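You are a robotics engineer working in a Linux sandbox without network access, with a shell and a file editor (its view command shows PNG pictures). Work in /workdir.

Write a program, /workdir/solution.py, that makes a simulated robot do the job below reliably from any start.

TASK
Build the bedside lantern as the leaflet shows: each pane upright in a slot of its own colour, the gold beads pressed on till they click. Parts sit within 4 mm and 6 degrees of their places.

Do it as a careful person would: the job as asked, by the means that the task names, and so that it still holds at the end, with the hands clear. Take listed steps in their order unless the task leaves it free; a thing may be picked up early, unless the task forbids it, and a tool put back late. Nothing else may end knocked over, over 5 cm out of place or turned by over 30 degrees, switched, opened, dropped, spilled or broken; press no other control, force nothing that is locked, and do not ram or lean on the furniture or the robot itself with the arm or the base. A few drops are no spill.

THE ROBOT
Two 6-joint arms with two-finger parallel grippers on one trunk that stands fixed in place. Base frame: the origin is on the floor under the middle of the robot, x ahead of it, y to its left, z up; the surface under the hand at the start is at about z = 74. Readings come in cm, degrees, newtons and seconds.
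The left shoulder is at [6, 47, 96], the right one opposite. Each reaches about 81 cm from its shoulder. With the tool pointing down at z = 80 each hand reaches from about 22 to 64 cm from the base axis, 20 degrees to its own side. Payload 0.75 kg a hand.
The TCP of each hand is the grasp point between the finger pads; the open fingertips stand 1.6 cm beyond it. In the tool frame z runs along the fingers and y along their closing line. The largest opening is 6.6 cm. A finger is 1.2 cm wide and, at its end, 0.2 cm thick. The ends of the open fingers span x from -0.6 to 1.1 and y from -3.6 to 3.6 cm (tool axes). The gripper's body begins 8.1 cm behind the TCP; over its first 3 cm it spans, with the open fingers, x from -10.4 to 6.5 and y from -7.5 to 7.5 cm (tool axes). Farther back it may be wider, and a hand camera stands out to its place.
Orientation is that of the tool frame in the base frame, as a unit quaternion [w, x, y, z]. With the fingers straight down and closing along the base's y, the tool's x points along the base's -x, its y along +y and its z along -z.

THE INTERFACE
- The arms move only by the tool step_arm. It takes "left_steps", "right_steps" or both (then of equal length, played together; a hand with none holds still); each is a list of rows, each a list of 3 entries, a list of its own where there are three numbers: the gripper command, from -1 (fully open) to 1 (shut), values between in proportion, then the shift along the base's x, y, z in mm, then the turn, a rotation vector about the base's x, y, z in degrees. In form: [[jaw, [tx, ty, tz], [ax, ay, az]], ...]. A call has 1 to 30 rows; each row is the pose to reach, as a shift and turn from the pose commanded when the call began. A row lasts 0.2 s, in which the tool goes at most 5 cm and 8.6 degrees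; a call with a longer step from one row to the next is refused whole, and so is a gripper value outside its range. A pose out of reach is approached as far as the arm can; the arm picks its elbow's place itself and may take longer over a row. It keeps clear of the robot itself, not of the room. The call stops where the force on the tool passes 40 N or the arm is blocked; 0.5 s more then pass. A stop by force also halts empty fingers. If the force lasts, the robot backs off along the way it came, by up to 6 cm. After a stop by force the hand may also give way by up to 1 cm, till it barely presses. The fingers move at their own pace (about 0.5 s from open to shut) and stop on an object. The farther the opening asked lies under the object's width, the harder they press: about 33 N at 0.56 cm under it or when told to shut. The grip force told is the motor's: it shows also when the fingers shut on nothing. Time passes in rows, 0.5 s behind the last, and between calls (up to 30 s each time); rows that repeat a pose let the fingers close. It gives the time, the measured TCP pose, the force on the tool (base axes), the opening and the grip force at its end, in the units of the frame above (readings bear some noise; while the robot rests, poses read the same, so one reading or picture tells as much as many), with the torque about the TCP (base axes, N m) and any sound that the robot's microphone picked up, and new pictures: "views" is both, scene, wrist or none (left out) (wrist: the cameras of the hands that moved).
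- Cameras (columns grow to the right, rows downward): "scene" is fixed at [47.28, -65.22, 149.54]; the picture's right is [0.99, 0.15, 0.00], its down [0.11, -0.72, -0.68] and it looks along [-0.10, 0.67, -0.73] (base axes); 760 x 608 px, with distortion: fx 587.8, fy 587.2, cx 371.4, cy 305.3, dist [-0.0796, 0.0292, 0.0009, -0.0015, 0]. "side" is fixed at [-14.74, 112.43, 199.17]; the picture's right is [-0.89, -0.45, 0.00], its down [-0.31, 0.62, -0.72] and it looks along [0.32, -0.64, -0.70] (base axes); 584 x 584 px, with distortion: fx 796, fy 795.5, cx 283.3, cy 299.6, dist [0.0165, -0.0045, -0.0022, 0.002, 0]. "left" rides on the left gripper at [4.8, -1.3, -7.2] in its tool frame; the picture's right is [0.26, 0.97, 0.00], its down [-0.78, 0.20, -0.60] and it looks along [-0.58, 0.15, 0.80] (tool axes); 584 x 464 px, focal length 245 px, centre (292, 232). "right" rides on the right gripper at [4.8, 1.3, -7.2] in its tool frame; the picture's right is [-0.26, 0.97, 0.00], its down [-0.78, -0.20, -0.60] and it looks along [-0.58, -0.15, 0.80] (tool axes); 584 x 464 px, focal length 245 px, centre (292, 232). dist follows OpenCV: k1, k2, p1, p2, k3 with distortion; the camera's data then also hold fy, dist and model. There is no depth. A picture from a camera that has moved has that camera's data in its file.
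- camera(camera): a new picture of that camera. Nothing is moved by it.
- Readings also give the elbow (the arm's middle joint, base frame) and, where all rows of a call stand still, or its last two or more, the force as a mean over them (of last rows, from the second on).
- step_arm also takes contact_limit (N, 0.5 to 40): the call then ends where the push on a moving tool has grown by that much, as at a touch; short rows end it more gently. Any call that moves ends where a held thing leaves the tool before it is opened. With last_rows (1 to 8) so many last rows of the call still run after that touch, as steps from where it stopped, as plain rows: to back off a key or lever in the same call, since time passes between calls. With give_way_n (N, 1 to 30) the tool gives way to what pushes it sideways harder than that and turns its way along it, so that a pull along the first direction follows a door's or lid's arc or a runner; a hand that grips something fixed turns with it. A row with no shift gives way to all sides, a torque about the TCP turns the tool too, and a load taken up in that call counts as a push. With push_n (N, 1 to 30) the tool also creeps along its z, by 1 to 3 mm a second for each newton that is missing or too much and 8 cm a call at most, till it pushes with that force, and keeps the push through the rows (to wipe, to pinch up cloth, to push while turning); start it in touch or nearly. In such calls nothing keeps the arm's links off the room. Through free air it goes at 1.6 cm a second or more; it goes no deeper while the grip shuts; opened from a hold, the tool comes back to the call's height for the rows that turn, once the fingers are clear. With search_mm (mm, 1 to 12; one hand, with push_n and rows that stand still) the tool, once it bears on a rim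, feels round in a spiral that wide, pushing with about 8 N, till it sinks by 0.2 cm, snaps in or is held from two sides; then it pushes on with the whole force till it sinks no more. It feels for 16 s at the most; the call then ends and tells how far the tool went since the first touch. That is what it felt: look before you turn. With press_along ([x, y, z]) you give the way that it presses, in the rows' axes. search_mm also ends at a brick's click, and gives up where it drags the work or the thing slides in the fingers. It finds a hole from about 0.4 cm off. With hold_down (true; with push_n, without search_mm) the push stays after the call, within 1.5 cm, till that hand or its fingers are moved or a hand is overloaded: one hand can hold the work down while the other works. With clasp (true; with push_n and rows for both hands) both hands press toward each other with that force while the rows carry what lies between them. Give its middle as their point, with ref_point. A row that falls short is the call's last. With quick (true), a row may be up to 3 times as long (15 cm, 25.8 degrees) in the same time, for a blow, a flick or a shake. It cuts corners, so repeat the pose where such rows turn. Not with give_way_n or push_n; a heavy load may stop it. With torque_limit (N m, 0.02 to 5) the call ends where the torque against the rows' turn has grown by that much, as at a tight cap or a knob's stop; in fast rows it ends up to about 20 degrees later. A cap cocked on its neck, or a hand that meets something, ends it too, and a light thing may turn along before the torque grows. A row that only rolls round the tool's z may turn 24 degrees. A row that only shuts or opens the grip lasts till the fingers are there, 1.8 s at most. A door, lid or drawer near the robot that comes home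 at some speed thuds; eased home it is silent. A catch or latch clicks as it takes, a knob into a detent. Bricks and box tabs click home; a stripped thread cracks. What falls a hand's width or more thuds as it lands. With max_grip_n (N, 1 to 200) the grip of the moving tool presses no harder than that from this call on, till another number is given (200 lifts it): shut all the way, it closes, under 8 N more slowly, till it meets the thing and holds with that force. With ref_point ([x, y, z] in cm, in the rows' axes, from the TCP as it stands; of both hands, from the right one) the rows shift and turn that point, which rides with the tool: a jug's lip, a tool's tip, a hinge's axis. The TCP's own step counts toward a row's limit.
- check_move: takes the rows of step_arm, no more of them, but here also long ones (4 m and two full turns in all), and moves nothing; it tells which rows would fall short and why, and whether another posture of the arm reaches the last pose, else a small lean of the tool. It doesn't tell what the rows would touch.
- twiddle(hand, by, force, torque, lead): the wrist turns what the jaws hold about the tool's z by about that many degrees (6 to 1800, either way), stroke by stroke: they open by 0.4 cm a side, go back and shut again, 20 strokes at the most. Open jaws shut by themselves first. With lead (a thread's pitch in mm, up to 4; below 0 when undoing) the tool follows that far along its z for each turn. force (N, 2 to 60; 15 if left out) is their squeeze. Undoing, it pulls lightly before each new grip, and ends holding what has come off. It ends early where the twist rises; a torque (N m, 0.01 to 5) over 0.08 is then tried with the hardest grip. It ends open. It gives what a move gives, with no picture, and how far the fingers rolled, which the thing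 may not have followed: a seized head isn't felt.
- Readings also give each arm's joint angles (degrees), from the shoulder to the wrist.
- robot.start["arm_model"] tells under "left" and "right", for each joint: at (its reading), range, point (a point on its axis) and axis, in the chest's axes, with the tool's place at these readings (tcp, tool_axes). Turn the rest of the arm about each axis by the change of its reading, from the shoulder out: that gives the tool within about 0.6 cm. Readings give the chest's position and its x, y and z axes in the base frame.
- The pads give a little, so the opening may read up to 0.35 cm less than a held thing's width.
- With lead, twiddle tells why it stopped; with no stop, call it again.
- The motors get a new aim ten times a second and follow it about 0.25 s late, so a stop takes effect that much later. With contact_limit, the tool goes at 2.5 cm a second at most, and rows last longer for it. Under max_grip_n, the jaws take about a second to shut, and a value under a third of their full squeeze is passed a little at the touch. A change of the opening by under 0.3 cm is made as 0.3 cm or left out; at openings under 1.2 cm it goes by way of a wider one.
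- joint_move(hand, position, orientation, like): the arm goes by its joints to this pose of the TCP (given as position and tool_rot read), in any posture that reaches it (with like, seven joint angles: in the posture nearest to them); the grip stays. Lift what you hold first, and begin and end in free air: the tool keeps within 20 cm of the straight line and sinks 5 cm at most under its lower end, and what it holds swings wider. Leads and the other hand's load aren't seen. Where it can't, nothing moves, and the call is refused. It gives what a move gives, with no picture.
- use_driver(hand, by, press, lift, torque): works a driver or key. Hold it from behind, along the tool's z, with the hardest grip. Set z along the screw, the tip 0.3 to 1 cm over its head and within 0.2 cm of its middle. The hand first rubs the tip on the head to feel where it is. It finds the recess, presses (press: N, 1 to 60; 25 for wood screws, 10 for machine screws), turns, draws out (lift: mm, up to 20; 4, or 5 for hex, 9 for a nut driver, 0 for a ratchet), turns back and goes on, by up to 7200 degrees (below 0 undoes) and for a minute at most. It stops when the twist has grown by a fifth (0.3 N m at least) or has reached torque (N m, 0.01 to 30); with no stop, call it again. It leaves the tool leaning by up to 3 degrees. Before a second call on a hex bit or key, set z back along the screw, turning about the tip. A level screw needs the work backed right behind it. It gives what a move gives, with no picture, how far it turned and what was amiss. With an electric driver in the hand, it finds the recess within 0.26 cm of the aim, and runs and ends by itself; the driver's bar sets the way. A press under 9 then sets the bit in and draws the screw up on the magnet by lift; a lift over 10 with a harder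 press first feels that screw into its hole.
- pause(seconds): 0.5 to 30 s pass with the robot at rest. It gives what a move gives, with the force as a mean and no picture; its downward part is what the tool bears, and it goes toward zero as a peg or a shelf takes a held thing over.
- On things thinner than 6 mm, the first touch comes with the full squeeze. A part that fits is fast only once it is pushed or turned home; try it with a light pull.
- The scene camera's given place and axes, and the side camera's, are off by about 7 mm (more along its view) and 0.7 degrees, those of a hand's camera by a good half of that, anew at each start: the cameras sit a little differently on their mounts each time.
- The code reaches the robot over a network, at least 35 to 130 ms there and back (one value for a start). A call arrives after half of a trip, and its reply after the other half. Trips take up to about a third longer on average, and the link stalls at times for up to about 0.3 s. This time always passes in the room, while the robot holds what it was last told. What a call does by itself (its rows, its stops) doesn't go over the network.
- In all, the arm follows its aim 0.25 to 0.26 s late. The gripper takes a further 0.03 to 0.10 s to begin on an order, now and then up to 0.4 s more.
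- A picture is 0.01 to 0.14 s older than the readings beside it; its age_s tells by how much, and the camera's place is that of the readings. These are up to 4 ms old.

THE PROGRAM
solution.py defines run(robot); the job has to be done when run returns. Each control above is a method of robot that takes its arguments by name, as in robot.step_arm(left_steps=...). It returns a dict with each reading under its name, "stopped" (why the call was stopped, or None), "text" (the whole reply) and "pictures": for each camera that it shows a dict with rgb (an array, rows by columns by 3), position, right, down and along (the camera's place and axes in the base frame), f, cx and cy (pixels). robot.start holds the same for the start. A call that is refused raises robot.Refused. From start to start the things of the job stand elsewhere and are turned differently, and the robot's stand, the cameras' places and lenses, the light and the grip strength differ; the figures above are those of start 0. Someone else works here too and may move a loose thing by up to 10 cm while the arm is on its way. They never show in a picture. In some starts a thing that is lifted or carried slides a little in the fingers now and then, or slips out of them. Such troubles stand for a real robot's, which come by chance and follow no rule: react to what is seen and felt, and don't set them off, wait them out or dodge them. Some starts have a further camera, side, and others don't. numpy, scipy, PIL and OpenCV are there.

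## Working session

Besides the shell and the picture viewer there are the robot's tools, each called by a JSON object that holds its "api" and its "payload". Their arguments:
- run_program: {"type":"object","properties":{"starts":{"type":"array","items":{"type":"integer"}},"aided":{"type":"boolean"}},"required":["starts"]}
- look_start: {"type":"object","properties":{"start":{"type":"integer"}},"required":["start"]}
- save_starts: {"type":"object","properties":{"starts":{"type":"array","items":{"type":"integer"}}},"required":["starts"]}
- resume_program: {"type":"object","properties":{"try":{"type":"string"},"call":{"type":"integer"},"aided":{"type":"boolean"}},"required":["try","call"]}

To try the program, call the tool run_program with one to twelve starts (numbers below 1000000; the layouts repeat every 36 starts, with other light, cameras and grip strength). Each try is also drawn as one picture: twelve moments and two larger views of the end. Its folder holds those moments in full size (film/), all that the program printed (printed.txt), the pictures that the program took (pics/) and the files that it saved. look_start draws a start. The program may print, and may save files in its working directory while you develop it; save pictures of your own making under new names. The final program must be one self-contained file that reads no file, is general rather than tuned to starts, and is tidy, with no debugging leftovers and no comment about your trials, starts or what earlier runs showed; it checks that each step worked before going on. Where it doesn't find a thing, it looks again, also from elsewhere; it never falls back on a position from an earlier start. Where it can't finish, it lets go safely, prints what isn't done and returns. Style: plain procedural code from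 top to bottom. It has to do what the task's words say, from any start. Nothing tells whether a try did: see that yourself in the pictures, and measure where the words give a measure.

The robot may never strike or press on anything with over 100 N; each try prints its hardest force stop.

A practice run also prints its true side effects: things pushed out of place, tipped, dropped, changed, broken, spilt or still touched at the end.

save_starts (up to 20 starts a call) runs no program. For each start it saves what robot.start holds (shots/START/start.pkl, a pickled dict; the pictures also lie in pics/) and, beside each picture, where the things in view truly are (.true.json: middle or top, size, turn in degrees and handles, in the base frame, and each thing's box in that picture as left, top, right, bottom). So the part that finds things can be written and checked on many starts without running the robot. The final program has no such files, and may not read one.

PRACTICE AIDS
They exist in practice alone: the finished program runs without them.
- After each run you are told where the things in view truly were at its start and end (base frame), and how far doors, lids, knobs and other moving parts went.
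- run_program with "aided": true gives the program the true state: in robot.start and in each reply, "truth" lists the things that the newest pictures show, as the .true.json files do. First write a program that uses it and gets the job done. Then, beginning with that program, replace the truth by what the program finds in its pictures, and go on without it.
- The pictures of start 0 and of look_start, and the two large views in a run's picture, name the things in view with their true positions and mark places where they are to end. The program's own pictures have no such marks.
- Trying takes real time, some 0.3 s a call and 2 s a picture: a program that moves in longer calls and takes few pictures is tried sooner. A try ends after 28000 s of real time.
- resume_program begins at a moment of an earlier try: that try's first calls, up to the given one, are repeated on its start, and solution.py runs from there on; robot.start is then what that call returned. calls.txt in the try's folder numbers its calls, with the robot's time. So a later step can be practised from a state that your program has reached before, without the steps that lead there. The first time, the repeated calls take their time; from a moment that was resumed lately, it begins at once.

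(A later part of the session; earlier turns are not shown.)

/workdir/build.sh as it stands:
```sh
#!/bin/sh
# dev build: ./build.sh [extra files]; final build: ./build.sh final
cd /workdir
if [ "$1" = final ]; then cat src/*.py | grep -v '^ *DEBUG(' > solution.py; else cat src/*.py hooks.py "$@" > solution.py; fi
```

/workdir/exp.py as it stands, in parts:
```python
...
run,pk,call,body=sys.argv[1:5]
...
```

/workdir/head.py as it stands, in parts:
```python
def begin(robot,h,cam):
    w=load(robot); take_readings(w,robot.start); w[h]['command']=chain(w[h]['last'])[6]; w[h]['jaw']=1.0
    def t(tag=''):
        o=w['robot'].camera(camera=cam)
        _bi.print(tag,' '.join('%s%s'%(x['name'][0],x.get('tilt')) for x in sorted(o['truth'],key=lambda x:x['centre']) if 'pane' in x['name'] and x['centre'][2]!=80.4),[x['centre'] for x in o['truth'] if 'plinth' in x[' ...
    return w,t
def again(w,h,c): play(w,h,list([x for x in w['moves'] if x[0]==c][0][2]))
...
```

```bash
cd /workdir && sed -n 1,215p src/h_plan.py
```

```text
# ---------------------------------------------------------------- keeping clear of things

CELL, MAP_CORNER, MAP_CELLS = 0.25, np.array([0.0, -75.0]), (400, 600)
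BARE, FINGERTIP, FINGER_BACK, BODY, TRAVEL = range(5)
MARGINS = ((0, 0), (0.25, 0.1), (0.5, 0.4), (1.25, 1.0), (2.0, 1.5))  # sideways and upward, for each of the above


def skin(points, spacing):
    """Points spread over the hull of the given ones."""
    n = int(2 * np.ptp(points, axis=0).max() / spacing) + 2
    shares = np.array([(i, j, n - i - j) for i in range(n + 1) for j in range(n + 1 - i)]) / n
    dense = np.vstack([points, *(shares @ points[ConvexHull(points).simplices])])
    return dense[np.unique(np.round(dense / spacing), axis=0, return_index=True)[1]]


FINGER_SKIN = np.vstack([FINGER[:4], skin(FINGER, 0.9)])
GRIPPER_SKIN = np.vstack([skin(box(*b), 1.6) for b in GRIPPER_BOXES])
LINK_SKIN = skin(LINK_SHAPE["points"], 3.5)
SKIN_MARGINS = np.r_[np.tile(np.where(FINGER_SKIN[:, 2] > -1.2, FINGERTIP, FINGER_BACK), 2),
                     np.full(len(GRIPPER_SKIN), BODY), np.full(2 * len(LINK_SKIN), TRAVEL)]
PART_SKINS = {kind: skin(KINDS[kind]["shape"]["points"], 1.2) for kind in KINDS if kind != "board"}


def height_maps(world, without=(), extra=()):
    """The height of the top of whatever stands on the table, once for each margin; the plinth is never left out."""
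    bodies = [(kind_of(world, name)["shape"], placed(world, name)) for name in things(world)
              if (name == "plinth" or name not in without) and world["frames"][name]["parent"] not in HANDS]
    tops = np.full(MAP_CELLS, TABLE_HEIGHT - 2)
    for body, T in [*bodies, *extra, (ROBOT_DECK, np.eye(4))]:
        for piece in body["solids"]:
            points, planes = apply(T, piece["points"]), piece["planes"] @ inverse(T)
            corners = (points[:, :2] - MAP_CORNER) / CELL
            low, high = (np.clip(bound, 0, MAP_CELLS).astype(int) for bound in (corners.min(0), corners.max(0) + 2))
            inside = np.zeros(np.maximum(high - low, 1), np.uint8)
            cv2.fillConvexPoly(inside, cv2.convexHull((16 * (corners - low)[:, ::-1]).astype(np.int32)), 1, shift=4)
            cells, planes = np.argwhere(inside[:high[0] - low[0], :high[1] - low[1]]) + low, planes[planes[:, 2] > 0.5]
            heights = -((cells * CELL + MAP_CORNER) @ planes[:, :2].T + planes[:, 3]) / planes[:, 2]
            tops[tuple(cells.T)] = np.maximum(tops[tuple(cells.T)], heights.min(1, initial=points[:, 2].max()))
    brushes = [cv2.getStructuringElement(cv2.MORPH_ELLIPSE, (2 * round(aside / CELL) + 1,) * 2) for aside, _ in MARGINS]
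    return np.array([cv2.dilate(tops.astype(np.float32), brush) + above for brush, (_, above) in zip(brushes, MARGINS)])


def intrusion(maps, margins, points):
    """How far each point would have to rise to keep its margin."""
    cells = np.clip(np.round((points[..., :2] - MAP_CORNER) / CELL).astype(int), 0, np.array(MAP_CELLS) - 1)
    return maps[margins, cells[..., 0], cells[..., 1]] - points[..., 2]


def arm_points(world, hand, joints, gap):
    """Points on the fingers, the gripper and the links, in the order of SKIN_MARGINS."""
    frames = arm_frames(world, hand, joints)
    half = np.asarray(gap) / 2
    return np.concatenate([apply(frames[6] @ shift(0, half), FINGER_SKIN),
                           apply(frames[6] @ shift(0, -half), FINGER_SKIN * (1, -1, 1)), apply(frames[6], GRIPPER_SKIN),
                           apply(frames[1], LINK_SKIN), apply(frames[2], LINK_SKIN)], axis=-2)


def loaded_points(world, hand, joints, gap=None):
    """Points on the arm and on what it holds."""
    points, name = arm_points(world, hand, joints, gap or world[hand]["gap"]), world[hand]["holds"]
    if name is None:
        return points
    held = arm_frames(world, hand, joints)[6] @ relative(world, name, hand)
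    return np.concatenate([points, apply(held, PART_SKINS[world["frames"][name]["kind"]])], axis=-2)


def clearance(points, others):
    """For each set of points, how near it comes to the other points, up to 5."""
    return np.minimum(cKDTree(others.reshape(-1, 3)).query(points, distance_upper_bound=5)[0].min(-1), 5)


def strain(joints):
    """A cost for postures in which the arm is stretched or its wrist is straight or twisted far."""
    waist, shoulder, elbow, roll, wrist, spin = np.moveaxis(joints, -1, 0)
    excess = [(54 - elbow) / 16, (30 - wrist) / 15, (wrist - 100) / 20, np.abs(roll) / 110, (np.abs(spin) - 110) / 50]
    return np.sum(np.maximum(excess, 0) ** 2, axis=0)


# ---------------------------------------------------------------- ways to grip a part, and where they are possible

def grip_set(period, height, width, azimuths, tilts, reach=1.0, cost=0.0):
    """Tool poses in a part's frame; each grip lists the poses that the part's symmetry makes alike.

    A tilt is the angle of the fingers to the part's axis; reach says how near to their tips they hold it.
    """
    return [{"tools": shift(0, 0, height) @ turn("z", azimuth + np.arange(0, 360, period)) @ turn("y", -tilt)
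             @ FINGERS_DOWN @ shift(-0.3, 0, -reach), "width": width, "point": np.array([0, 0, height]),
             "opening": min(width + 1.6, WIDEST), "cost": cost + (0.25 if tilt < 0 else 0) + ((abs(tilt) - 35) / 60) ** 2}
            for azimuth in azimuths for tilt in tilts]


TILTS = (-60, -45, -30, -15, 0, 15, 30, 45, 52, 60, 68)
STEEP = (-120, -90, -75, 75, 90, 105, 120, 135)
END_TO_END = {"tools": turn("z", np.arange(0, 360, 15)) @ shift(0, 0, BEAD_LENGTH / 2) @ turn("x", 90) @ shift(-0.3, 0, -1.25),
              "width": BEAD_LENGTH, "point": np.array([0, 0, BEAD_LENGTH / 2]), "opening": BEAD_LENGTH + 1.6, "cost": 0.3}
PANE_GRIPS = grip_set(180, 10.3, 0.52, [90], TILTS) + grip_set(180, 10.6, 5.63, [0], TILTS, cost=0.3)
for tilt, reach in ((60, 1.82), (75, 1.67), (90, 1.54), (105, 1.67)):  # by the very tips, as for a pane that lies flat
    PANE_GRIPS += grip_set(180, 10.0, 5.63, [0], [tilt], reach, cost=2.0)
GRIPS = {
    "candle": grip_set(15, 3.8, 3.79, [0], TILTS + STEEP),
    "plinth": [{**grip, "tools": corner @ grip["tools"], "point": apply(corner, grip["point"])}
               for corner in CORNERS for grip in grip_set(15, 3.2, 1.87, [0], (0, 15, 30, 45))],
    "post": grip_set(15, 12.95, 0.67, [0], TILTS + STEEP),
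    "roof": grip_set(60, 4.4, 2.17, [0, 15, 30, 45], TILTS[1:]),
    "bead": grip_set(15, 1.2, 1.75, [0], TILTS + STEEP, reach=1.25) + [END_TO_END, {**END_TO_END, "tools": END_TO_END["tools"] @ shift(0.6, 0) @ turn("z", 180)}],
    **{colour + " pane": PANE_GRIPS for colour in FRAME}}


def straddle_set(skews, tilts, offsets):
    """Tool poses in an upright pane's frame with a fingertip on either side of its top. For each come two openings:
    one that is clear of the pane if it has tipped, and one that leaves it only a little play."""
    skew, tilt, offset = np.reshape(np.meshgrid(skews, tilts, offsets), (3, -1))
    tools = shift(0, offset, PANE_HEIGHT - 1.0) @ turn("z", skew - 90) @ turn("y", -tilt) @ FINGERS_DOWN @ shift(-0.3, 0, -1.65)
    flank = np.linspace(FINGER[:4, None], FINGER[None, 4:], 50).reshape(-1, 3)
    first, second = apply(tools, flank), apply(tools, flank * (1, -1, 1))
    near = np.where(first[..., 2] < PANE_HEIGHT, first[..., 0], np.inf).min(1)
    far = np.where(second[..., 2] < PANE_HEIGHT, second[..., 0], -np.inf).max(1)
    tools, gaps = shift(-(near + far) / 2, 0) @ tools, (np.array([[3.3], [0.73]]) + far - near) / tools[:, 0, 1]
    usable = gaps[0] < WIDEST
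    return np.vstack([tools[usable], turn("z", 180) @ tools[usable]]), *np.tile(gaps[:, usable], 2)


STRADDLES = straddle_set(np.arange(-48, 49, 12), (-45, -30, -15, 0, 15, 30, 40, 50), (-1.3, 0, 1.3))


def stances(world, maps, hand, kind, T, tools, opening, entry=(0, 0, 0)):
    """Rates tool poses (given in the frame T of a part at rest) that are reached and left straight from above.

    Returns their costs (infinite where impossible) and how far the hand must rise from each to travel with the part.
    """
    cost, rise = np.full(len(tools), np.inf), np.zeros(len(tools))
    joints = joints_for(world, hand, T @ tools)
    k = np.flatnonzero(within_limits(joints))
    points = arm_points(world, hand, joints[k], np.broadcast_to(opening, len(tools))[k])
    free = intrusion(maps, np.maximum(SKIN_MARGINS - 2, BARE), points).max(-1) < 0
    k, points = k[free], points[free]
    crowded = 8 * np.mean(intrusion(maps, np.minimum(SKIN_MARGINS + 1, TRAVEL), points) > 0, axis=-1)
    for margins, toll in ((SKIN_MARGINS, 1.5), (np.maximum(SKIN_MARGINS - 1, FINGERTIP), 15)):
        crowded += toll * (intrusion(maps, margins, points).max(-1) > 0)
    load = intrusion(maps, TRAVEL, apply(T, PART_SKINS[kind]) + entry).max()
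    rise[k] = np.maximum(intrusion(maps, TRAVEL, points + entry).max(-1), max(load, 3.5)) + 0.5
    above = joints_for(world, hand, shift(entry + rise[k, None] * UP) @ T @ tools[k])
    smooth = within_limits(above) & (np.abs(above - joints[k]).max(-1) < 60)
    slanted = ((T @ tools[k])[:, 2, 1] / 0.3) ** 2
    cost[k] = np.where(smooth, strain(joints[k]) + 0.3 * strain(above) + crowded + slanted, np.inf)
    return cost, rise


def grip_costs(world, maps, kind, T, entry=(0, 0, 0)):
    """For each hand and each grip of a kind of part, the cost of the best stance when the part has this pose."""
    grips = GRIPS[kind]
    tools = np.concatenate([grip["tools"] for grip in grips])
    openings = np.repeat([grip["opening"] for grip in grips], len(grips[0]["tools"]))
    costs = np.array([stances(world, maps, hand, kind, T, tools, openings, entry)[0] for hand in HANDS])
    return costs.reshape(2, len(grips), -1).min(2) + [grip["cost"] / 2 for grip in grips]


# ---------------------------------------------------------------- seats: the places where parts are put

def seat(parent, T, depth=0.0, slack=0.3, entry=(0, 0, 0), toll=3.0):
    """depth: how far a part goes in; slack: how well to aim; entry: the side to come from; toll: the cost of a stay."""
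    return {"parent": parent, "pose": T, "depth": depth, "slack": slack, "entry": np.array(entry, float), "toll": toll}


RING = seat("plinth", shift(0, 0, DECK), RING_RIM - DECK, 0.1)
SLOTS = [seat("plinth", T @ shift(0, 0, DECK), SOCKET_RIM - DECK, 0.1) for T in SIDES]
SOCKETS = [seat("plinth", T @ shift(0, 0, DECK), SOCKET_RIM - DECK, 0.12, 1.2 * T[:3, 0]) for T in CORNERS]
TOP = seat("plinth", shift(0, 0, DECK + SHOULDER_HEIGHT), POST_HEIGHT - SHOULDER_HEIGHT, 0.13)
PINS = [seat("plinth", TOP["pose"] @ T @ shift(0, 0, EAVES), TOP["depth"] - EAVES, 0.12) for T in CORNERS]
STANDS = {"post": [seat("board", T, 1.68, 0.12) for T in POST_STANDS],
          "pane": [seat("board", T, 1.2, 0.1) for T in PANE_STANDS]}
LANTERN = shape([solid(lathe([(9.75, 0), (9.75, DECK + POST_HEIGHT + 1)], 6), RED)])


def seat_entry(world, place):
    return placed(world, place["parent"])[:3, :3] @ place["entry"]


def seat_costs(world, maps, kind, place):
    return grip_costs(world, maps, kind, seat_pose(world, place), seat_entry(world, place))


def load_stances(world, maps, hand, place):
    """Rates the ways to put the held part in a place: costs, rises, and the turns of the part that they stand for."""
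    name = world[hand]["holds"]
    turns = turn("z", np.arange(0, 360, kind_of(world, name)["period"]))
    tools = turns @ relative(world, hand, name)
    return *stances(world, maps, hand, world["frames"][name]["kind"], seat_pose(world, place), tools,
                    world[hand]["grip"]["opening"], seat_entry(world, place)), turns


def spare_places(world, maps, kind):
    """Places where a part may be put down on its way, to be taken again by another grip or the other hand."""
    holes = {"post": SOCKETS + STANDS["post"], "pane": SLOTS + STANDS["pane"]}
    places = [place for place in holes.get(kind.split()[-1], []) if occupant(world, place) is None]
    board = placed(world, "board")
    spots = shift(*np.reshape(np.meshgrid(np.arange(-17.5, 10, 1.5), np.arange(-36, 37, 1.5)), (2, -1)))
    for rest in KINDS[kind]["rests"]:
        radius = np.linalg.norm(apply(rest, PART_SKINS[kind])[:, :2], axis=1).max()
        footprint = np.vstack([lathe([(r, MARGINS[TRAVEL][1] + 0.3)], 16) for r in np.linspace(0, radius + 0.5, 6)])
        free = spots[intrusion(maps, TRAVEL, apply(board @ spots, footprint)).max(-1) < 0]
        free = free[(free[:, 0, 3] > BOARD_X[0] + radius) & (np.abs(free[:, 1, 3]) > 12 * (kind == "bead"))]
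        far = np.array([np.linalg.norm((board @ free)[:, :2, 3] - SHOULDER[hand][:2], axis=1) for hand in HANDS])
        for k in {*np.abs(far - 44).argmin(1), far.max(0).argmin()} if len(free) else ():
            if rest[2, 2] > 0.5:
                places.append(seat("board", free[k] @ rest))
            else:
                places += [seat("board", free[k] @ turn("z", yaw) @ rest, toll=6.0) for yaw in range(0, 360, 45)]
    return places


def next_leg(world, maps, kind, start, finish, spares, direct=True):
    """The first leg of the cheapest way from the start's grips to the finish's, by way of up to two spare places.
```

```bash
cd /workdir; cat exp.py head.py spy.py resume.py; sed -n 768,784p runs/042_start55/calls.txt | cut -c1-200
```

```text
# python3 exp.py RUN STEPCALL CALL body.py : solution.py that restores the model of a look/step pickle and runs body's run(robot)
import sys,base64,zlib,os,pickle,glob
run,pk,call,body=sys.argv[1:5]
o=pickle.load(open(f'runs/{run}/dbg/{pk}.pkl','rb')); o=o[0] if isinstance(o,tuple) else o
m=[x for x in pickle.load(open(f'runs/{run}/dbg/moves.pkl','rb'))]
o['moves']=[x for x in m if int(call)-3<=x[0]<=int(call)+12]
for h in('left','right'):
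    l=[x for x in m if x[0]<=int(call) and x[1]==h]; o[h]['last']=l[-1][2][-1]
b=base64.b64encode(zlib.compress(pickle.dumps(o))).decode()
open('x.py','w').write(f'''
import base64,zlib
def load(robot):
    w=_unsnap(_pk.loads(zlib.decompress(base64.b64decode("{b}"))),robot); DEBUG("world",w); _D['calls']={call}
    return w
def tell(w,cam,names,tag=''):
    o=w['robot'].camera(camera=cam)
    _bi.print(tag,' '.join('%s %s t%s'%(t['name'].replace('lantern ','').replace('electric ',''),t['centre'],t.get('tilt')) for t in o['truth'] if any(n in t['name'] for n in names) and t['centre'][2]!=80.4))
'''+open(body).read())
os.system('./build.sh x.py')
def begin(robot,h,cam):
    w=load(robot); take_readings(w,robot.start); w[h]['command']=chain(w[h]['last'])[6]; w[h]['jaw']=1.0
    def t(tag=''):
        o=w['robot'].camera(camera=cam)
        _bi.print(tag,' '.join('%s%s'%(x['name'][0],x.get('tilt')) for x in sorted(o['truth'],key=lambda x:x['centre']) if 'pane' in x['name'] and x['centre'][2]!=80.4),[x['centre'] for x in o['truth'] if 'plinth' in x['name']], w[h]['force'], w[h]['gap'], (w[h]['read'][:3,3]+SHOULDER[h]))
    return w,t
def again(w,h,c): play(w,h,list([x for x in w['moves'] if x[0]==c][0][2]))
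def state(w,cam):
    fits=look(w,cam); tr=_D['truth']; c=placed(w,'plinth')[:3,3]
    near=lambda n:sorted([x for x in tr if n in x['name'] and np.linalg.norm((x['centre']-c)[:2])<10],key=lambda x:(heading(x['centre']-c)+15)%360)
    return {n:{int((heading(x['centre']-c)+15)%360//30)*(n in('post','pane')):x for x in near(n)} for n in('post','pane','candle','plinth')}
def kick(a,b,skip):
    key=[k for k in a['plinth'][0] if 'turn' in k or 'yaw' in k][0]
    y=[abs(wrap(a[n][k][key]-b[n][k][key])) for n in('post','candle') for k in a[n] if k in b[n] and (n,k)!=('post',skip)]
    t=sum(abs(a['pane'][k]['tilt']-b['pane'][k]['tilt'])>2 for k in a['pane'] if k in b['pane'])
    return '%d/%d'%(sum(y),t)
def hold(w,h,rows,**k):
    r=w['robot'].step_arm(**{h+'_steps':[[j,[0,0,0],[0,0,0]] for j in rows]},**k); take_readings(w,r); w[h]['jaw']=rows[-1]
def cycles(robot,h,k0,styles,n):
    cam=OTHER[h]
    w,t=begin(robot,h,cam); name=w[h]['holds']; place=w[h]['place']=SOCKETS[k0]; grip=w[h]['grip']
    rel=relative(w,h,name); rng=np.random.default_rng(0); tn=w[h]['turn']
    at=lambda z,r=(0,0):shift(r[0],r[1],z)@seat_pose(w,place)@tn@rel
    skip=int((heading(seat_pose(w,place)[:3,3]-placed(w,'plinth')[:3,3])+15)%360//30)
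    a=state(w,cam); res={}
    for k in range(n):
        style=styles[k%len(styles)]
        z=float(style.split(':')[1])
        glide(w,h,at(max(z,.4)),.4); glide(w,h,at(z,rng.normal(size=2)*.05),.4)
        if 'soft' in style: hold(w,h,[1.]*4,max_grip_n=3)
        T0=w[h]['read'].copy(); g=''
        if 'step' in style:
            set_fingers(w,h,1.25); g=' g%.1f'%w[h]['gap']
        set_fingers(w,h,6.6 if 'full' in style else 2.47); w[h]['holds']=None
        if 'soft' in style: hold(w,h,[w[h]['jaw']],max_grip_n=200)
        set_frame(w,name,'plinth',place['pose']@tn,spread(.03,.3)); allow_slip(w,'plinth',.1)
        b=state(w,cam); res.setdefault(style,[]).append(kick(a,b,skip)+('(%.2f)'%(inverse(T0)@w[h]['read'])[1,3]).replace('0.','.')); a=b
        glide(w,h,at(0),.4); settle(w,h,at(0),np.array([.3,0,1.]),.1); set_fingers(w,h,0)
        if not .3<w[h]['gap']<.9: _bi.print('gap',w[h]['gap']); break
        set_frame(w,name,h,inverse(rel),spread(.1,1.)); w[h]['holds']=name
    for s in res: _bi.print(s,*[x[3:] if x.startswith('0/0') else x for x in res[s]])
def cycles2(robot,h,k0,release,n,force=None,seed=0):
    cam=OTHER[h]
    w,t=begin(robot,h,cam); name=w[h]['holds']; place=w[h]['place']=SOCKETS[k0]
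    rel=relative(w,h,name); rng=np.random.default_rng(seed); tn=w[h]['turn']
    at=lambda z,r=(0,0):shift(r[0],r[1],z)@seat_pose(w,place)@tn@rel
    skip=int((heading(seat_pose(w,place)[:3,3]-placed(w,'plinth')[:3,3])+15)%360//30)
    a=state(w,cam); res=[]; bad=0
    if force: hold(w,h,[1.]*4,max_grip_n=force)
    for k in range(n):
        glide(w,h,at(1.0,rng.normal(size=2)*.05),.4); release(w,h,at,rng)
        T0=w[h]['read'].copy(); g=w[h]['gap']; set_fingers(w,h,2.47); w[h]['holds']=None
        set_frame(w,name,'plinth',place['pose']@tn,spread(.03,.3)); allow_slip(w,'plinth',.05)
        b=state(w,cam); x=kick(a,b,skip); out=len(a['pane'])-len(b['pane']); spin=abs(wrap(a['post'][skip]['yaw']-b['post'][skip]['yaw'])) if skip in b['post'] and skip in a['post'] else -1
        res.append('%d'%spin+('' if x in('0/0','1/0') and not out else '[%s/%d]'%(x,out))); bad+=res[-1][-1]==']'; a=b
        if bad>3: break
        glide(w,h,at(0),.4); settle(w,h,at(0),np.array([.3,0,1.]),.1); set_fingers(w,h,0)
        if force: hold(w,h,[1.]*3)
        if not .3<w[h]['gap']<.9: _bi.print('gap',w[h]['gap']); break
        set_frame(w,name,h,inverse(rel),spread(.1,1.)); w[h]['holds']=name
    _bi.print(len(res),'gap',g,':',*res)
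def _tell(w,tag):
    o=w['robot'].r.camera(camera='scene')
    print('     TRUE',tag,' '.join('%s%s t%s'%(x['name'][0],x['centre'],x.get('tilt')) for x in sorted(o['truth'],key=lambda x:x['centre']) if 'pane' in x['name'] and x['centre'][2]!=80.4 and x['centre'][0]<60))
_sf=set_fingers
def set_fingers(w,h,g):
    _sf(w,h,g); _tell(w,'gap %.2f/%.2f'%(g,w[h]['gap']))
    if g<2:
        for k in range(2): w['robot'].r.pause(seconds=.5); _tell(w,'  later')
        w['robot'].r.camera(camera=h)
# python3 resume.py RUN CALL [limit] : builds solution.py that goes on from dbg/step<CALL>.pkl
import sys,base64,zlib,os
run,call=sys.argv[1],int(sys.argv[2])
b=base64.b64encode(zlib.compress(open(f'runs/{run}/dbg/step{call:04d}.pkl','rb').read())).decode()
open('x.py','w').write(f'''
import base64,zlib
_D['calls']={call}; _D['limit']={int(sys.argv[3]) if len(sys.argv)>3 else 2500}
def new_world(robot): return _unsnap(_pk.loads(zlib.decompress(base64.b64decode("{b}"))),robot)
def survey(world): pass
def find_board(world): return True
''')
os.system('./build.sh x.py')
768 1169.3 s step_arm
769 1170.7 s step_arm
770 1172.1 s step_arm
771 1173.2 s step_arm
772 1174.2 s step_arm
773 1175.2 s step_arm
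774 1176.2 s step_arm
775 1177.2 s step_arm
776 1178.3 s step_arm
777 1179.3 s step_arm
778 1180.4 s step_arm
779 1181.6 s step_arm
780 1183.3 s step_arm
781 1183.4 s camera
782 1183.7 s camera
783 1184.0 s camera
784 1185.8 s step_arm
```

```bash
cd /workdir && sed -n 1,110p src/i_move.py
```

```text
# ---------------------------------------------------------------- moving and looking

def lead_for(joints, way):
    """How far the command must be ahead of soft joints that move this way (1, -1, or 0 at rest): friction and sag."""
    reach, lean = np.sin(np.radians([joints[1], joints[1] + joints[2] + joints[4]]))
    return way * np.array([0.11, 0.66 + 0.39 * reach, 0.4, 0.2, 0.16, 0.17]) - (0, 0.66 + reach, 0.48, 0, 0.3 * lean, 0)


def play(world, hand, commands):
    """Runs commanded joint angles as rows; a stop raises RuntimeError."""
    arm = world[hand]
    commands = np.vstack([through(pair, 1.3) for pair in zip([solve_joints(arm["command"]), *commands], commands)])
    for first in range(0, len(commands), 30):
        poses = chain(commands[first:first + 30])[6]
        turns = Rotation.from_matrix(poses[:, :3, :3] @ arm["command"][:3, :3].T).as_rotvec(degrees=True)
        shifts = 10 * (poses[:, :3, 3] - arm["command"][:3, 3])
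        rows = [[arm["jaw"], s.tolist(), t.tolist()] for s, t in zip(shifts, turns)]
        reply = world["robot"].step_arm(**{hand + "_steps": rows})
        take_readings(world, reply)
        arm["command"] = poses[-1]
        if arm["holds"] and any(sound in reply["text"] for sound in ("snap", "click")):
            world["frames"][arm["holds"]]["clicked"] = True
        DEBUG("play", hand, commands[first:first + 30], reply)
        if "commanded pose is now" in reply["text"]:
            arm["command"] = arm["read"]
        if reply["stopped"] or arm["command"] is arm["read"]:
            raise RuntimeError(reply["stopped"] or "a pose was out of reach")
        if np.abs(solve_joints(arm["command"]) - arm["joints"])[:3].max() > 8:
            raise RuntimeError("the arm does not follow")


def follow(world, hand, steps):
    """Moves through joint angles, leading each joint by its sag and friction."""
    before, commands = world[hand]["joints"], []
    lead = np.clip(solve_joints(world[hand]["command"]) - before, -3, 3)
    for joints in steps:
        push = np.clip((joints - before) / 0.1, -1, 1)
        lead = lead + np.abs(push) * (lead_for(joints, np.sign(push)) - lead)
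        commands.append(joints + lead)
        before = joints
    play(world, hand, commands + commands[-1:])


def set_command(world, hand, joints):
    """A short move to an absolute pose, after which the program and the robot agree on what is commanded."""
    T = chain(joints + lead_for(joints, 0))[6]
    x, y, z, w = Rotation.from_matrix(T[:3, :3]).as_quat().tolist()
    take_readings(world, world["robot"].joint_move(hand=hand, position=(T[:3, 3] + SHOULDER[hand]).tolist(), orientation=[w, x, y, z]))
    world[hand]["command"] = T


def set_fingers(world, hand, gap):
    world[hand]["jaw"] = float(1 - 2 * gap / WIDEST)
    play(world, hand, [solve_joints(world[hand]["command"])] * 2)


def glide(world, hand, T, pace=1.5):
    """Takes the tool in a straight line to a pose."""
    start = placed(world, hand)
    way = untwist(inverse(start) @ T)
    count = int(max(np.linalg.norm(way[:3]) / pace, np.linalg.norm(way[3:]) / 4)) + 2
    steps = joints_for(world, hand, start @ twist(np.arange(1, count + 1)[:, None] / count * way))
    jump = np.abs(np.diff(steps, axis=0, prepend=[world[hand]["joints"]])).max()
    if not within_limits(steps[-1], JOINT_LEEWAY) or jump > 40 or np.linalg.norm(way[3:]) > 25:
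        raise RuntimeError("the straight way is out of reach")
    follow(world, hand, steps)


def nudge(world, hand, point, by):
    """Shifts a point that rides with the hand by a small step, using only the three stiff joints."""
    arm = world[hand]
    slopes = motion(world, hand)[:, world["frames"][hand + " joints"]["slot"]][:, :3]
    change = np.r_[np.linalg.solve(slopes[:3] + np.radians(np.cross(slopes[3:].T, point).T), by), 0, 0, 0]
    lead, wanted = solve_joints(arm["command"]) - arm["joints"], lead_for(arm["joints"], 0.8 * np.sign(change))
    lead = np.where(change > 0.03, np.maximum(lead, wanted), np.where(change < -0.03, np.minimum(lead, wanted), lead))
    play(world, hand, [arm["joints"] + lead + share * change for share in (0.5, 1, 1)])


def settle(world, hand, T, point, slack, tries=3):
    """Nudges until a point in the hand's frame is where the pose T would have it; returns the sideways miss."""
    for remaining in range(tries, -1, -1):
        at = apply(placed(world, hand), point)
        miss = apply(T, point) - at
        DEBUG("settle", hand, miss)
        if remaining == 0 or np.linalg.norm(miss[:2]) < slack and abs(miss[2]) < 0.22:
            return np.linalg.norm(miss[:2])
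        nudge(world, hand, at, miss)


def travel(world, hand, goal):
    """Takes the hand to joint angles in free air, parking the other hand if it is in the way."""
    maps = height_maps(world)
    for arm, margin in ((hand, TRAVEL), (OTHER[hand], TRAVEL), (hand, TRAVEL), (hand, BODY), (OTHER[hand], BODY),
                        (hand, BODY), (hand, FINGER_BACK)):
        aim = goal if arm == hand else PARKED[arm]
        steps = None if arm != hand and is_parked(world, arm) else route(world, maps, arm, aim, margin)
        if steps is not None:
            follow(world, arm, steps)
            if aim is PARKED[arm] or np.linalg.norm(world[arm]["read"][:3, 3] - chain(aim)[6][:3, 3]) > 0.7:
                set_command(world, arm, aim)
            if arm == hand:
                return
    raise RuntimeError("there is no free path")


def park(world, hand):
    if not is_parked(world, hand):
        travel(world, hand, PARKED[hand])
```

```bash
cd /workdir && ls runs/042_start55/dbg | grep "look07[5-8]" && cat > body.py <<'E'
exec(open_head)
def run(robot):
    h='left'
    w,t=begin(robot,h,'scene')
    for k in range(4): t('after 776')
    for c in (777,778,779,780):
        if c==779: w[h]['jaw']=float(1-2*3.35/6.6)
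        again(w,h,c)
        for k in range(4): t('after %d'%c)
E
python3 - <<'E'
b=open('/workdir/body.py').read().replace('exec(open_head)',open('/workdir/head.py').read())
open('/workdir/body1.py','w').write(b)
E
python3 exp.py 042_start55 look0763 776 body1.py
```

```text
look0752.pkl
look0756.pkl
look0757.pkl
look0762.pkl
look0763.pkl
look0781.pkl
look0782.pkl
look0783.pkl
look0787.pkl
look0789.pkl
```

{"api": "resume_program", "payload": {"try": "042_start55", "call": 776, "aided": true}}

```text
start 55: the program ran to its end; ended at 1186 s after 24 calls; force stops 0; side effects: none; picture: runs/043_start55/film.png
truly, at the start (base frame, cm): lantern plinth middle [50.8, 9.5, 76.5], turned -91.0 degrees; electric candle middle [54.6, -6.4, 78.0], turned 158.0 degrees; lantern post middle [37.7, -5.3, 81.7], turned -91.0 degrees; lantern post middle [37.6, -9.7, 81.7], turned -91.0 degrees; lantern post middle [37.6, -14.1, 81.7], turned -91.0 degrees; lantern post middle [37.6, -18.5, 81.7], turned -91.0 degrees; lantern post middle [37.5, -22.9, 81.7], turned -91.0 degrees; lantern post middle [37.5, -27.3, 81.7], turned -91.0 degrees; green pane middle [41.4, 45.6, 80.4], turned -91.0 degrees; blue pane middle [41.3, 36.6, 80.4], turned -91.0 degrees; orange pane middle [41.2, 27.6, 80.4], turned -91.0 degrees; green pane middle [56.3, 36.5, 80.4], turned -91.0 degrees; blue pane middle [56.2, 27.5, 80.4], turned -91.0 degrees; orange pane middle [56.4, 45.5, 80.4], turned -91.0 degrees; lantern roof middle [50.9, -21.3, 77.4], turned 88.0 degrees; gold bead middle [39.3, 2.7, 75.4], turned -69.0 degrees
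truly, at the end (base frame, cm): lantern plinth middle [50.9, 9.5, 76.5], turned -91.0 degrees; electric candle middle [50.9, 9.5, 80.0], turned -141.0 degrees; lantern post middle [57.7, 13.3, 83.7], turned -61.0 degrees; lantern post middle [57.6, 5.5, 83.7], turned -30.0 degrees; lantern post middle [50.8, 1.7, 83.7], turned -74.0 degrees; lantern post middle [51.0, 17.3, 83.7], turned -120.0 degrees; lantern post middle [44.2, 13.4, 83.7], turned 1.0 degrees; lantern post middle [44.1, 5.7, 83.7], turned -2.0 degrees; green pane middle [47.5, 15.4, 82.4], turned 30.0 degrees; blue pane middle [44.6, 9.5, 82.4], turned -91.0 degrees; orange pane middle [54.5, 15.7, 82.4], turned -31.0 degrees; green pane middle [54.2, 3.6, 82.4], turned -150.0 degrees; blue pane middle [57.2, 9.4, 82.4], turned -91.0 degrees; orange pane middle [47.7, 4.1, 82.4], turned -31.0 degrees; lantern roof middle [50.9, 9.5, 91.2], turned -150.0 degrees; gold bead middle [57.6, 5.5, 90.2], turned -158.0 degrees
after 776 b5 g0 o5 g0 o4 b5 [[50.9, 9.5, 76.5]] [-6.5  1.3 20.3] 1.55 [51.25 17.93 90.06]
after 776 b5 g0 o5 g0 o4 b5 [[50.9, 9.5, 76.5]] [-6.5  1.3 20.3] 1.55 [51.25 17.93 90.06]
after 776 b5 g0 o5 g0 o4 b5 [[50.9, 9.5, 76.5]] [-6.5  1.3 20.3] 1.55 [51.25 17.93 90.06]
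after 776 b5 g0 o5 g0 o4 b5 [[50.9, 9.5, 76.5]] [-6.5  1.3 20.3] 1.55 [51.25 17.93 90.06]
after 777 b5 g0 o5 g0 o4 b5 [[50.9, 9.5, 76.5]] [-2.8  1.7 21.5] 1.55 [51.3  18.02 89.98]
after 777 b5 g0 o5 g0 o4 b5 [[50.9, 9.5, 76.5]] [-2.8  1.7 21.5] 1.55 [51.3  18.02 89.98]
after 777 b5 g0 o5 g0 o4 b5 [[50.9, 9.5, 76.5]] [-2.8  1.7 21.5] 1.55 [51.3  18.02 89.98]
after 777 b5 g0 o5 g0 o4 b5 [[50.9, 9.5, 76.5]] [-2.8  1.7 21.5] 1.55 [51.3  18.02 89.98]
after 778 b5 g0 o5 g0 o4 b5 [[50.9, 9.5, 76.5]] [3.8 0.2 4.9] 1.55 [51.28 18.04 90.  ]
after 778 b5 g0 o5 g0 o4 b5 [[50.9, 9.5, 76.5]] [3.8 0.2 4.9] 1.55 [51.28 18.04 90.  ]
after 778 b5 g0 o5 g0 o4 b5 [[50.9, 9.5, 76.5]] [3.8 0.2 4.9] 1.55 [51.28 18.04 90.  ]
after 778 b5 g0 o5 g0 o4 b5 [[50.9, 9.5, 76.5]] [3.8 0.2 4.9] 1.55 [51.28 18.04 90.  ]
after 779 b5 g0 o5 g0 o4 b5 [[50.9, 9.5, 76.5]] [-1.8  0.4  0.3] 3.35 [51.22 18.16 89.73]
after 779 b5 g0 o5 g0 o4 b5 [[50.9, 9.5, 76.5]] [-1.8  0.4  0.3] 3.35 [51.22 18.16 89.73]
after 779 b5 g0 o5 g0 o4 b5 [[50.9, 9.5, 76.5]] [-1.8  0.4  0.3] 3.35 [51.22 18.16 89.73]
after 779 b5 g0 o5 g0 o4 b5 [[50.9, 9.5, 76.5]] [-1.8  0.4  0.3] 3.35 [51.22 18.16 89.73]
after 780 b5 g0 o5 g0 o4 b5 [[50.9, 9.5, 76.5]] [ 4.8 -1.  -3.5] 3.35 [51.26 18.09 93.81]
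after 780 b5 g0 o5 g0 o4 b5 [[50.9, 9.5, 76.5]] [ 4.8 -1.  -3.5] 3.35 [51.26 18.09 93.81]
after 780 b5 g0 o5 g0 o4 b5 [[50.9, 9.5, 76.5]] [ 4.8 -1.  -3.5] 3.35 [51.26 18.09 93.81]
after 780 b5 g0 o5 g0 o4 b5 [[50.9, 9.5, 76.5]] [ 4.8 -1.  -3.5] 3.35 [51.26 18.09 93.81]
```

```bash
cd /workdir && sed -n 1,215p src/g_look.py; cat vl.py
```

```text
# ---------------------------------------------------------------- matching the model to a picture

GOOD_FIT = 0.33
SURE = 1.5  # the evidence from which it is taken as known which end of a bead has the hole
TIPPED = 4.8  # the lean at which a pane that has lost its balance comes to rest in its slot


def samples(world, view, wanted, spacing, most):
    """Edge samples of the wanted things, with how they move in the picture for each of the estimated errors."""
    names, bodies = scenery(world)
    camera = placed(world, view["camera"])
    s = edge_samples(view, camera, bodies, [names.index(name) for name in wanted], spacing, most)
    if s is None:
        return None
    p = apply(inverse(camera), s["point"])
    pull = view["f"] / p[:, 2, None, None] * (camera[:3, :2].T - (p[:, :2] / p[:, 2:])[..., None] * camera[:3, 2])
    pull = np.concatenate([pull, np.radians(np.cross(s["point"][:, None], pull))], axis=2)
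    s["slope"], own = np.zeros((len(p), 2, len(world["error"]))), motion(world, view["camera"])
    for b in np.unique(s["body"]):
        s["slope"][s["body"] == b] = pull[s["body"] == b] @ (motion(world, names[b]) - own)
    s["across"], s["name"] = np.einsum("ni,nij->nj", s["normal"], s["slope"]), np.array(names)[s["body"]]
    return s


def sweep(world, view, wanted):
    """Tries many errors within the model's doubt and keeps those that suit the picture best; returns their score."""
    s = samples(world, view, wanted, 4.0, max(120 // len(wanted), 60))
    if s is None:
        return 0.0
    s = {key: v[::1 + len(v) // 200] for key, v in s.items()}
    variance, shapes = np.linalg.eigh(s["across"] @ world["cov"] @ s["across"].T)
    variance, shapes = np.maximum(variance[-7:], 1e-6), shapes[:, -7:]
    modes, sizes = world["cov"] @ s["across"].T @ shapes / np.sqrt(variance), np.sqrt(variance / len(shapes))
    moves = (s["slope"] @ modes).reshape(-1, len(sizes)).T
    width = float(np.clip(np.round(sizes[-1] / 4), 1.5, 5))
    count = int(np.clip(4 * np.prod(np.maximum(2.5 * sizes / width, 1)), 60, 4000))
    tries = np.vstack([0 * sizes, 1.3 * world["random"].normal(size=(count, len(sizes))) * (sizes > 0.3 * width)])
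    for width in (width, max(0.7 * width, 1.5), max(0.45 * width, 1.5), 1.5):
        pixels = s["pixel"] + (tries @ moves).reshape(len(tries), -1, 2)
        scores = edge_scores(view, s, pixels, s["normal"], width) * np.exp(-0.008 * np.sum(tries ** 2, axis=1))
        best = tries[np.argsort(-scores)[:6]]
        steps = world["random"].normal(size=(30, *best.shape)) * np.minimum(0.55 * width / sizes, 0.5)
        tries = np.vstack([best, *(best + steps)])
    world["error"] += modes @ best[0]
    return scores.max() * min(len(s["pixel"]) / 10, 1)


def absorb(world, view, wanted):
    """Corrects the model by the edges of the wanted things. Returns for each (how well it fits, its count of samples)."""
    prior, cov, fits = world["error"].copy(), world["cov"], {}
    if wanted:
        sweep(world, view, wanted)
    for reach, widths in ((5, (2.5, 2.5, 2, 1.5, 1.2)), (3, (1.2, 1, 0.9, 0.8))):
        s = samples(world, view, wanted, 3.0, 300)
        if s is None:
            world["error"] = prior
            return fits
        J, start = s["across"], world["error"].copy()
        offsets, likely = edge_candidates(view, s, reach)
        doubt, counts = np.sqrt(np.sum(J @ cov * J, axis=1) + 0.8 ** 2), np.bincount(s["body"])[s["body"]]
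        for width in widths:
            width = np.minimum(width, doubt)
            near = likely * np.exp(-0.5 * ((offsets - (J @ (world["error"] - start))[:, None]) / width[:, None]) ** 2)
            total = near.sum(1)
            match, target = total / (total + 0.2), np.sum(near * offsets, axis=1) / (total + 1e-9)
            weighted = J.T * (match / width ** 2 / (1 + counts / 40))
            after = np.linalg.solve(np.eye(len(cov)) + cov @ (weighted @ J), cov)
            world["error"] = prior + after @ (weighted @ (target + J @ (start - prior)))
        fits.update({name: (match[s["name"] == name].mean(), np.sum(s["name"] == name)) for name in map(str, set(s["name"]))})
        wanted = [name for name in wanted if name in fits and fits[name][0] > GOOD_FIT and fits[name][1] >= 8]
    if wanted:
        world["cov"] = (after + after.T) / 2
    else:
        world["error"] = prior
    return fits


def hunt(world, view, name, parent, guesses, doubt, along=()):
    """Puts a thing at the best of several guessed poses, each tried with some leeway; returns the score."""
    def put_at(T, leeway):
        set_frame(world, name, parent, T, np.zeros(6), known=True)
        add_doubt(world, name, leeway, placed(world, parent) @ shift(apply(T, middle_of(world, name))))

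    error, results = world["error"].copy(), []
    for T in guesses:
        put_at(T, doubt)
        results.append((sweep(world, view, [name, *along]), relative(world, name, parent)))
        world["error"] = error.copy()
    score, T = max(results, key=lambda result: result[0])
    put_at(T, np.minimum(doubt, spread(1.0, 8.0)))
    return score


def allow_slip(world, name, amount):
    """Allows for a thing having slid by about this much: in the fingers, in its seat or on the board."""
    parent = world["frames"][name]["parent"]
    if parent in HANDS:
        add_doubt(world, name, amount * spread((1, 0.06, 1), (0.9, 14, 0.9)), placed(world, parent) @ shift(0.3, 0, 1.0))
    elif parent == "plinth":
        add_doubt(world, name, amount * spread((0.3, 0.3, 0.2), 5))
    else:
        add_doubt(world, name, amount * spread((1, 1, 0.05), (0.5, 0.5, 8)), shift(centre(world, name)))


def poor(fit):
    return fit is not None and fit[0] < GOOD_FIT and fit[1] >= 14


def good(fit):
    return fit is not None and fit[0] > 0.42 and fit[1] >= 12


def amiss(fit, least):
    """Whether a fit is hardly better than chance although at least so many samples are in view."""
    return fit is not None and fit[0] < 0.2 and fit[1] >= least


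def joint_fit(fits, names):
    """The fit of several things taken together."""
    shares, counts = np.reshape([fits[name] for name in names if name in fits], (-1, 2)).T
    return shares @ counts / max(counts.sum(), 1), counts.sum()


def study(world, view, unsure=()):
    """Matches first the things that have lain still, which fixes the camera, then each thing that may have moved."""
    alone = [name for name in things(world) if name in unsure or world["frames"][name]["parent"] in HANDS]
    still, before = [name for name in things(world) if name not in alone], remember(world)
    fits = absorb(world, view, still)
    if poor(fits.get("board")):
        first = remember(world)
        restore(world, before)
        add_doubt(world, "board", spread((0.3, 0.3, 0.05), (0.1, 0.1, 0.8)))
        add_doubt(world, world["frames"][view["camera"]]["parent"] or "board", spread(0.15, 0.4))
        again = absorb(world, view, still)
        if good(again.get("board")) and joint_fit(again, still)[0] > joint_fit(fits, still)[0] + 0.1:
            fits = again
        else:
            restore(world, first)
    for name in alone:
        fits.update(absorb(world, view, [name]))
    for name in slotted_panes(world):
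        if name in fits and not (world["frames"][name]["checked"] and good(fits[name])):
            fits.update(weigh_leans(world, view, name))
    for name, fit in fits.items():
        frame = world["frames"][name]
        if frame["kind"] == "bead" and frame["parent"] != "plinth" and (frame["evidence"] < 2 * SURE or not good(fit) or name in alone):
            fits[name] = fit = weigh_ends(world, view, name) or fit
        if poor(fit) and name != "board" and (name in alone or fit[1] >= 40):
            before = remember(world)
            allow_slip(world, name, 0.8 if name in alone else 0.4)
            fit = absorb(world, view, [name]).get(name)
            if good(fit):
                fits[name] = fit
            else:
                restore(world, before)
    return fits


def lean_score(world, view, name, lean):
    """Gives a pane this lean in its slot; returns how well the edges that a lean would shift match, and their count."""
    frame = world["frames"][name]
    set_frame(world, name, "plinth", frame["seat"]["pose"] @ turn("y", lean), spread(0.06, 0.7))
    s, axis = samples(world, view, [name], 3.0, 200), frame["slot"].start + 4
    telling = [] if s is None else np.flatnonzero(np.abs(s["across"][:, axis]) * TIPPED > 2.5)
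    if len(telling) == 0:
        return 0.0, 0
    s = {key: v[telling] for key, v in s.items()}
    pixels = s["pixel"] + np.multiply.outer([-0.6, 0, 0.6], s["slope"][:, :, axis])
    return edge_scores(view, s, pixels, s["normal"], 1.5).max(), len(telling)


def weigh_leans(world, view, name):
    """Tests whether a pane in a slot is upright or has tipped to either side. If the picture shows clearly that the
    model has it wrong, corrects the model and returns the new fits."""
    before, leans = remember(world), (-TIPPED, 0, TIPPED)
    scores, counts = np.transpose([lean_score(world, view, name, lean) for lean in leans])
    restore(world, before)
    best = scores.argmax()
    if counts[best] < 20 or counts.min() < 14 or scores[best] < max(0.35, 2.2 * np.median(scores)):
        return {}
    world["frames"][name]["checked"] = True
    if abs(leans[best] - lean_of(world, name)) < 0.65 * TIPPED:
        return {}
    DEBUG("tipped", name, view["camera"], counts, scores)
    lean_score(world, view, name, leans[best])
    return absorb(world, view, [name])


def weigh_ends(world, view, name):
    """Tests for the hole in the end of a bead that faces the camera. If the model has the bead the wrong way round by
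    all the evidence so far, turns it and returns its new fit."""
    frame, before, doubt = world["frames"][name], remember(world), spread(0.12, (6, 6, 0))
    facing = unit(middle_of(world, name) - relative(world, view["camera"], name)[:3, 3])[2]
    if abs(facing) < 0.45:
        return None
    T = relative(world, name, frame["parent"])
    turned = T @ shift(0, 0, BEAD_LENGTH) @ turn("x", 180)
    set_frame(world, name, frame["parent"], T if facing > 0 else turned, doubt)
    absorb(world, view, [name])
    s = samples(world, view, [name], 2.0, 300)
    restore(world, before)
    if s is None or np.sum(s["part"] == 1) < 10 or np.sum(s["part"] == 0) < 10:
        return None
    offsets, likely = edge_candidates(view, s, 3)
    match = 1 - 0.2 / (0.2 + np.sum(likely * np.exp(-0.5 * (offsets / 0.8) ** 2), axis=1))
    outline, rim = match[s["part"] == 0], match[s["part"] == 1]
    vote = np.clip(rim.mean() - 0.15, -0.15, 0.3) * min(len(rim), 30) * (facing - 0.3 * np.sign(facing))
    evidence = min(frame["evidence"], 2 * SURE) + vote * (outline.mean() > 0.35)
    DEBUG("ends", name, view["camera"], (facing, rim.mean(), len(rim), outline.mean()), evidence)
    frame["evidence"] = abs(evidence)
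    if evidence >= 0:
        return None
    set_frame(world, name, frame["parent"], turned, doubt)
# python3 vl.py RUN CALL... : replays study() on these looks and draws overlays (option -z name: zoom on thing; -n no overlay)
from lib import *
import lib
exec(open('hooks.py').read().split('def DEBUG')[0],lib.__dict__); lib._D['dry']=True
def load_look(run,c):
    d=glob.glob(f'/workdir/runs/{run}*')[0]
    s,pic,cam,unsure=pickle.load(open(f'{d}/dbg/look{c:04d}.pkl','rb')); w=lib._unsnap(s)
    num=lambda x:int(os.path.basename(x).split('_')[0])
    pics=sorted([x for x in glob.glob(f'{d}/pics/*.png') if num(x)>0],key=num)
    L=[int(l.split()[0]) for l in open(f'{d}/calls.txt') if l.split()[-1]=='camera']; f=[pics[L.index(c)-len(L)]]; assert cam.split()[0] in f[0]
    pic=dict(pic,rgb=cv2.imread(f[0])[...,::-1]); v=prepare(pic); v['camera']=cam
    return w,v,unsure
if __name__=='__main__':
    a=sys.argv[1:]; z=None; sc=1.0
    if '-z' in a: i=a.index('-z'); z=a[i+1]; del a[i:i+2]
    if '-s' in a: i=a.index('-s'); sc=float(a[i+1]); del a[i:i+2]
    plain='-n' in a; a=[x for x in a if x!='-n']
    ims=[]
    for c in a[1:]:
        plain=c.endswith('n'); c=c.rstrip('n'); w,v,unsure=load_look(a[0],int(c)); f=study(w,v,unsure); print(c,v['camera'],fs(f))
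        k=3 if z else sc
        im=overlay(w,v,k,['board'][:0] or None) if not plain else None
        if plain:
            im=cv2.resize(np.clip(255*(v['rgb']/255)**.8,0,255).astype(np.uint8)[...,::-1],None,fx=k,fy=k,interpolation=cv2.INTER_CUBIC)
            if v['camera'][0] in 'lr': im=im[::-1,::-1].copy()
        if z:
            p=project(v,placed(w,v['camera']),apply(placed(w,z),middle_of(w,z)))[0]*k
            if v['camera'][0] in 'lr': p=np.array(im.shape[1::-1])-p
            R=int(300*sc); im=np.pad(im,((2*R,2*R),(2*R,2*R),(0,0))); x,y=(np.clip(p,-R,np.array(im.shape[1::-1])-3*R)+2*R).astype(int); im=im[y-R:y+R,x-R:x+R].copy()
        cv2.putText(im,c,(4,16),0,.6,(255,255,255),2); ims.append(im)
    grid(ims,min(len(ims),2 if ims[0].shape[1]>500 else 3))
```

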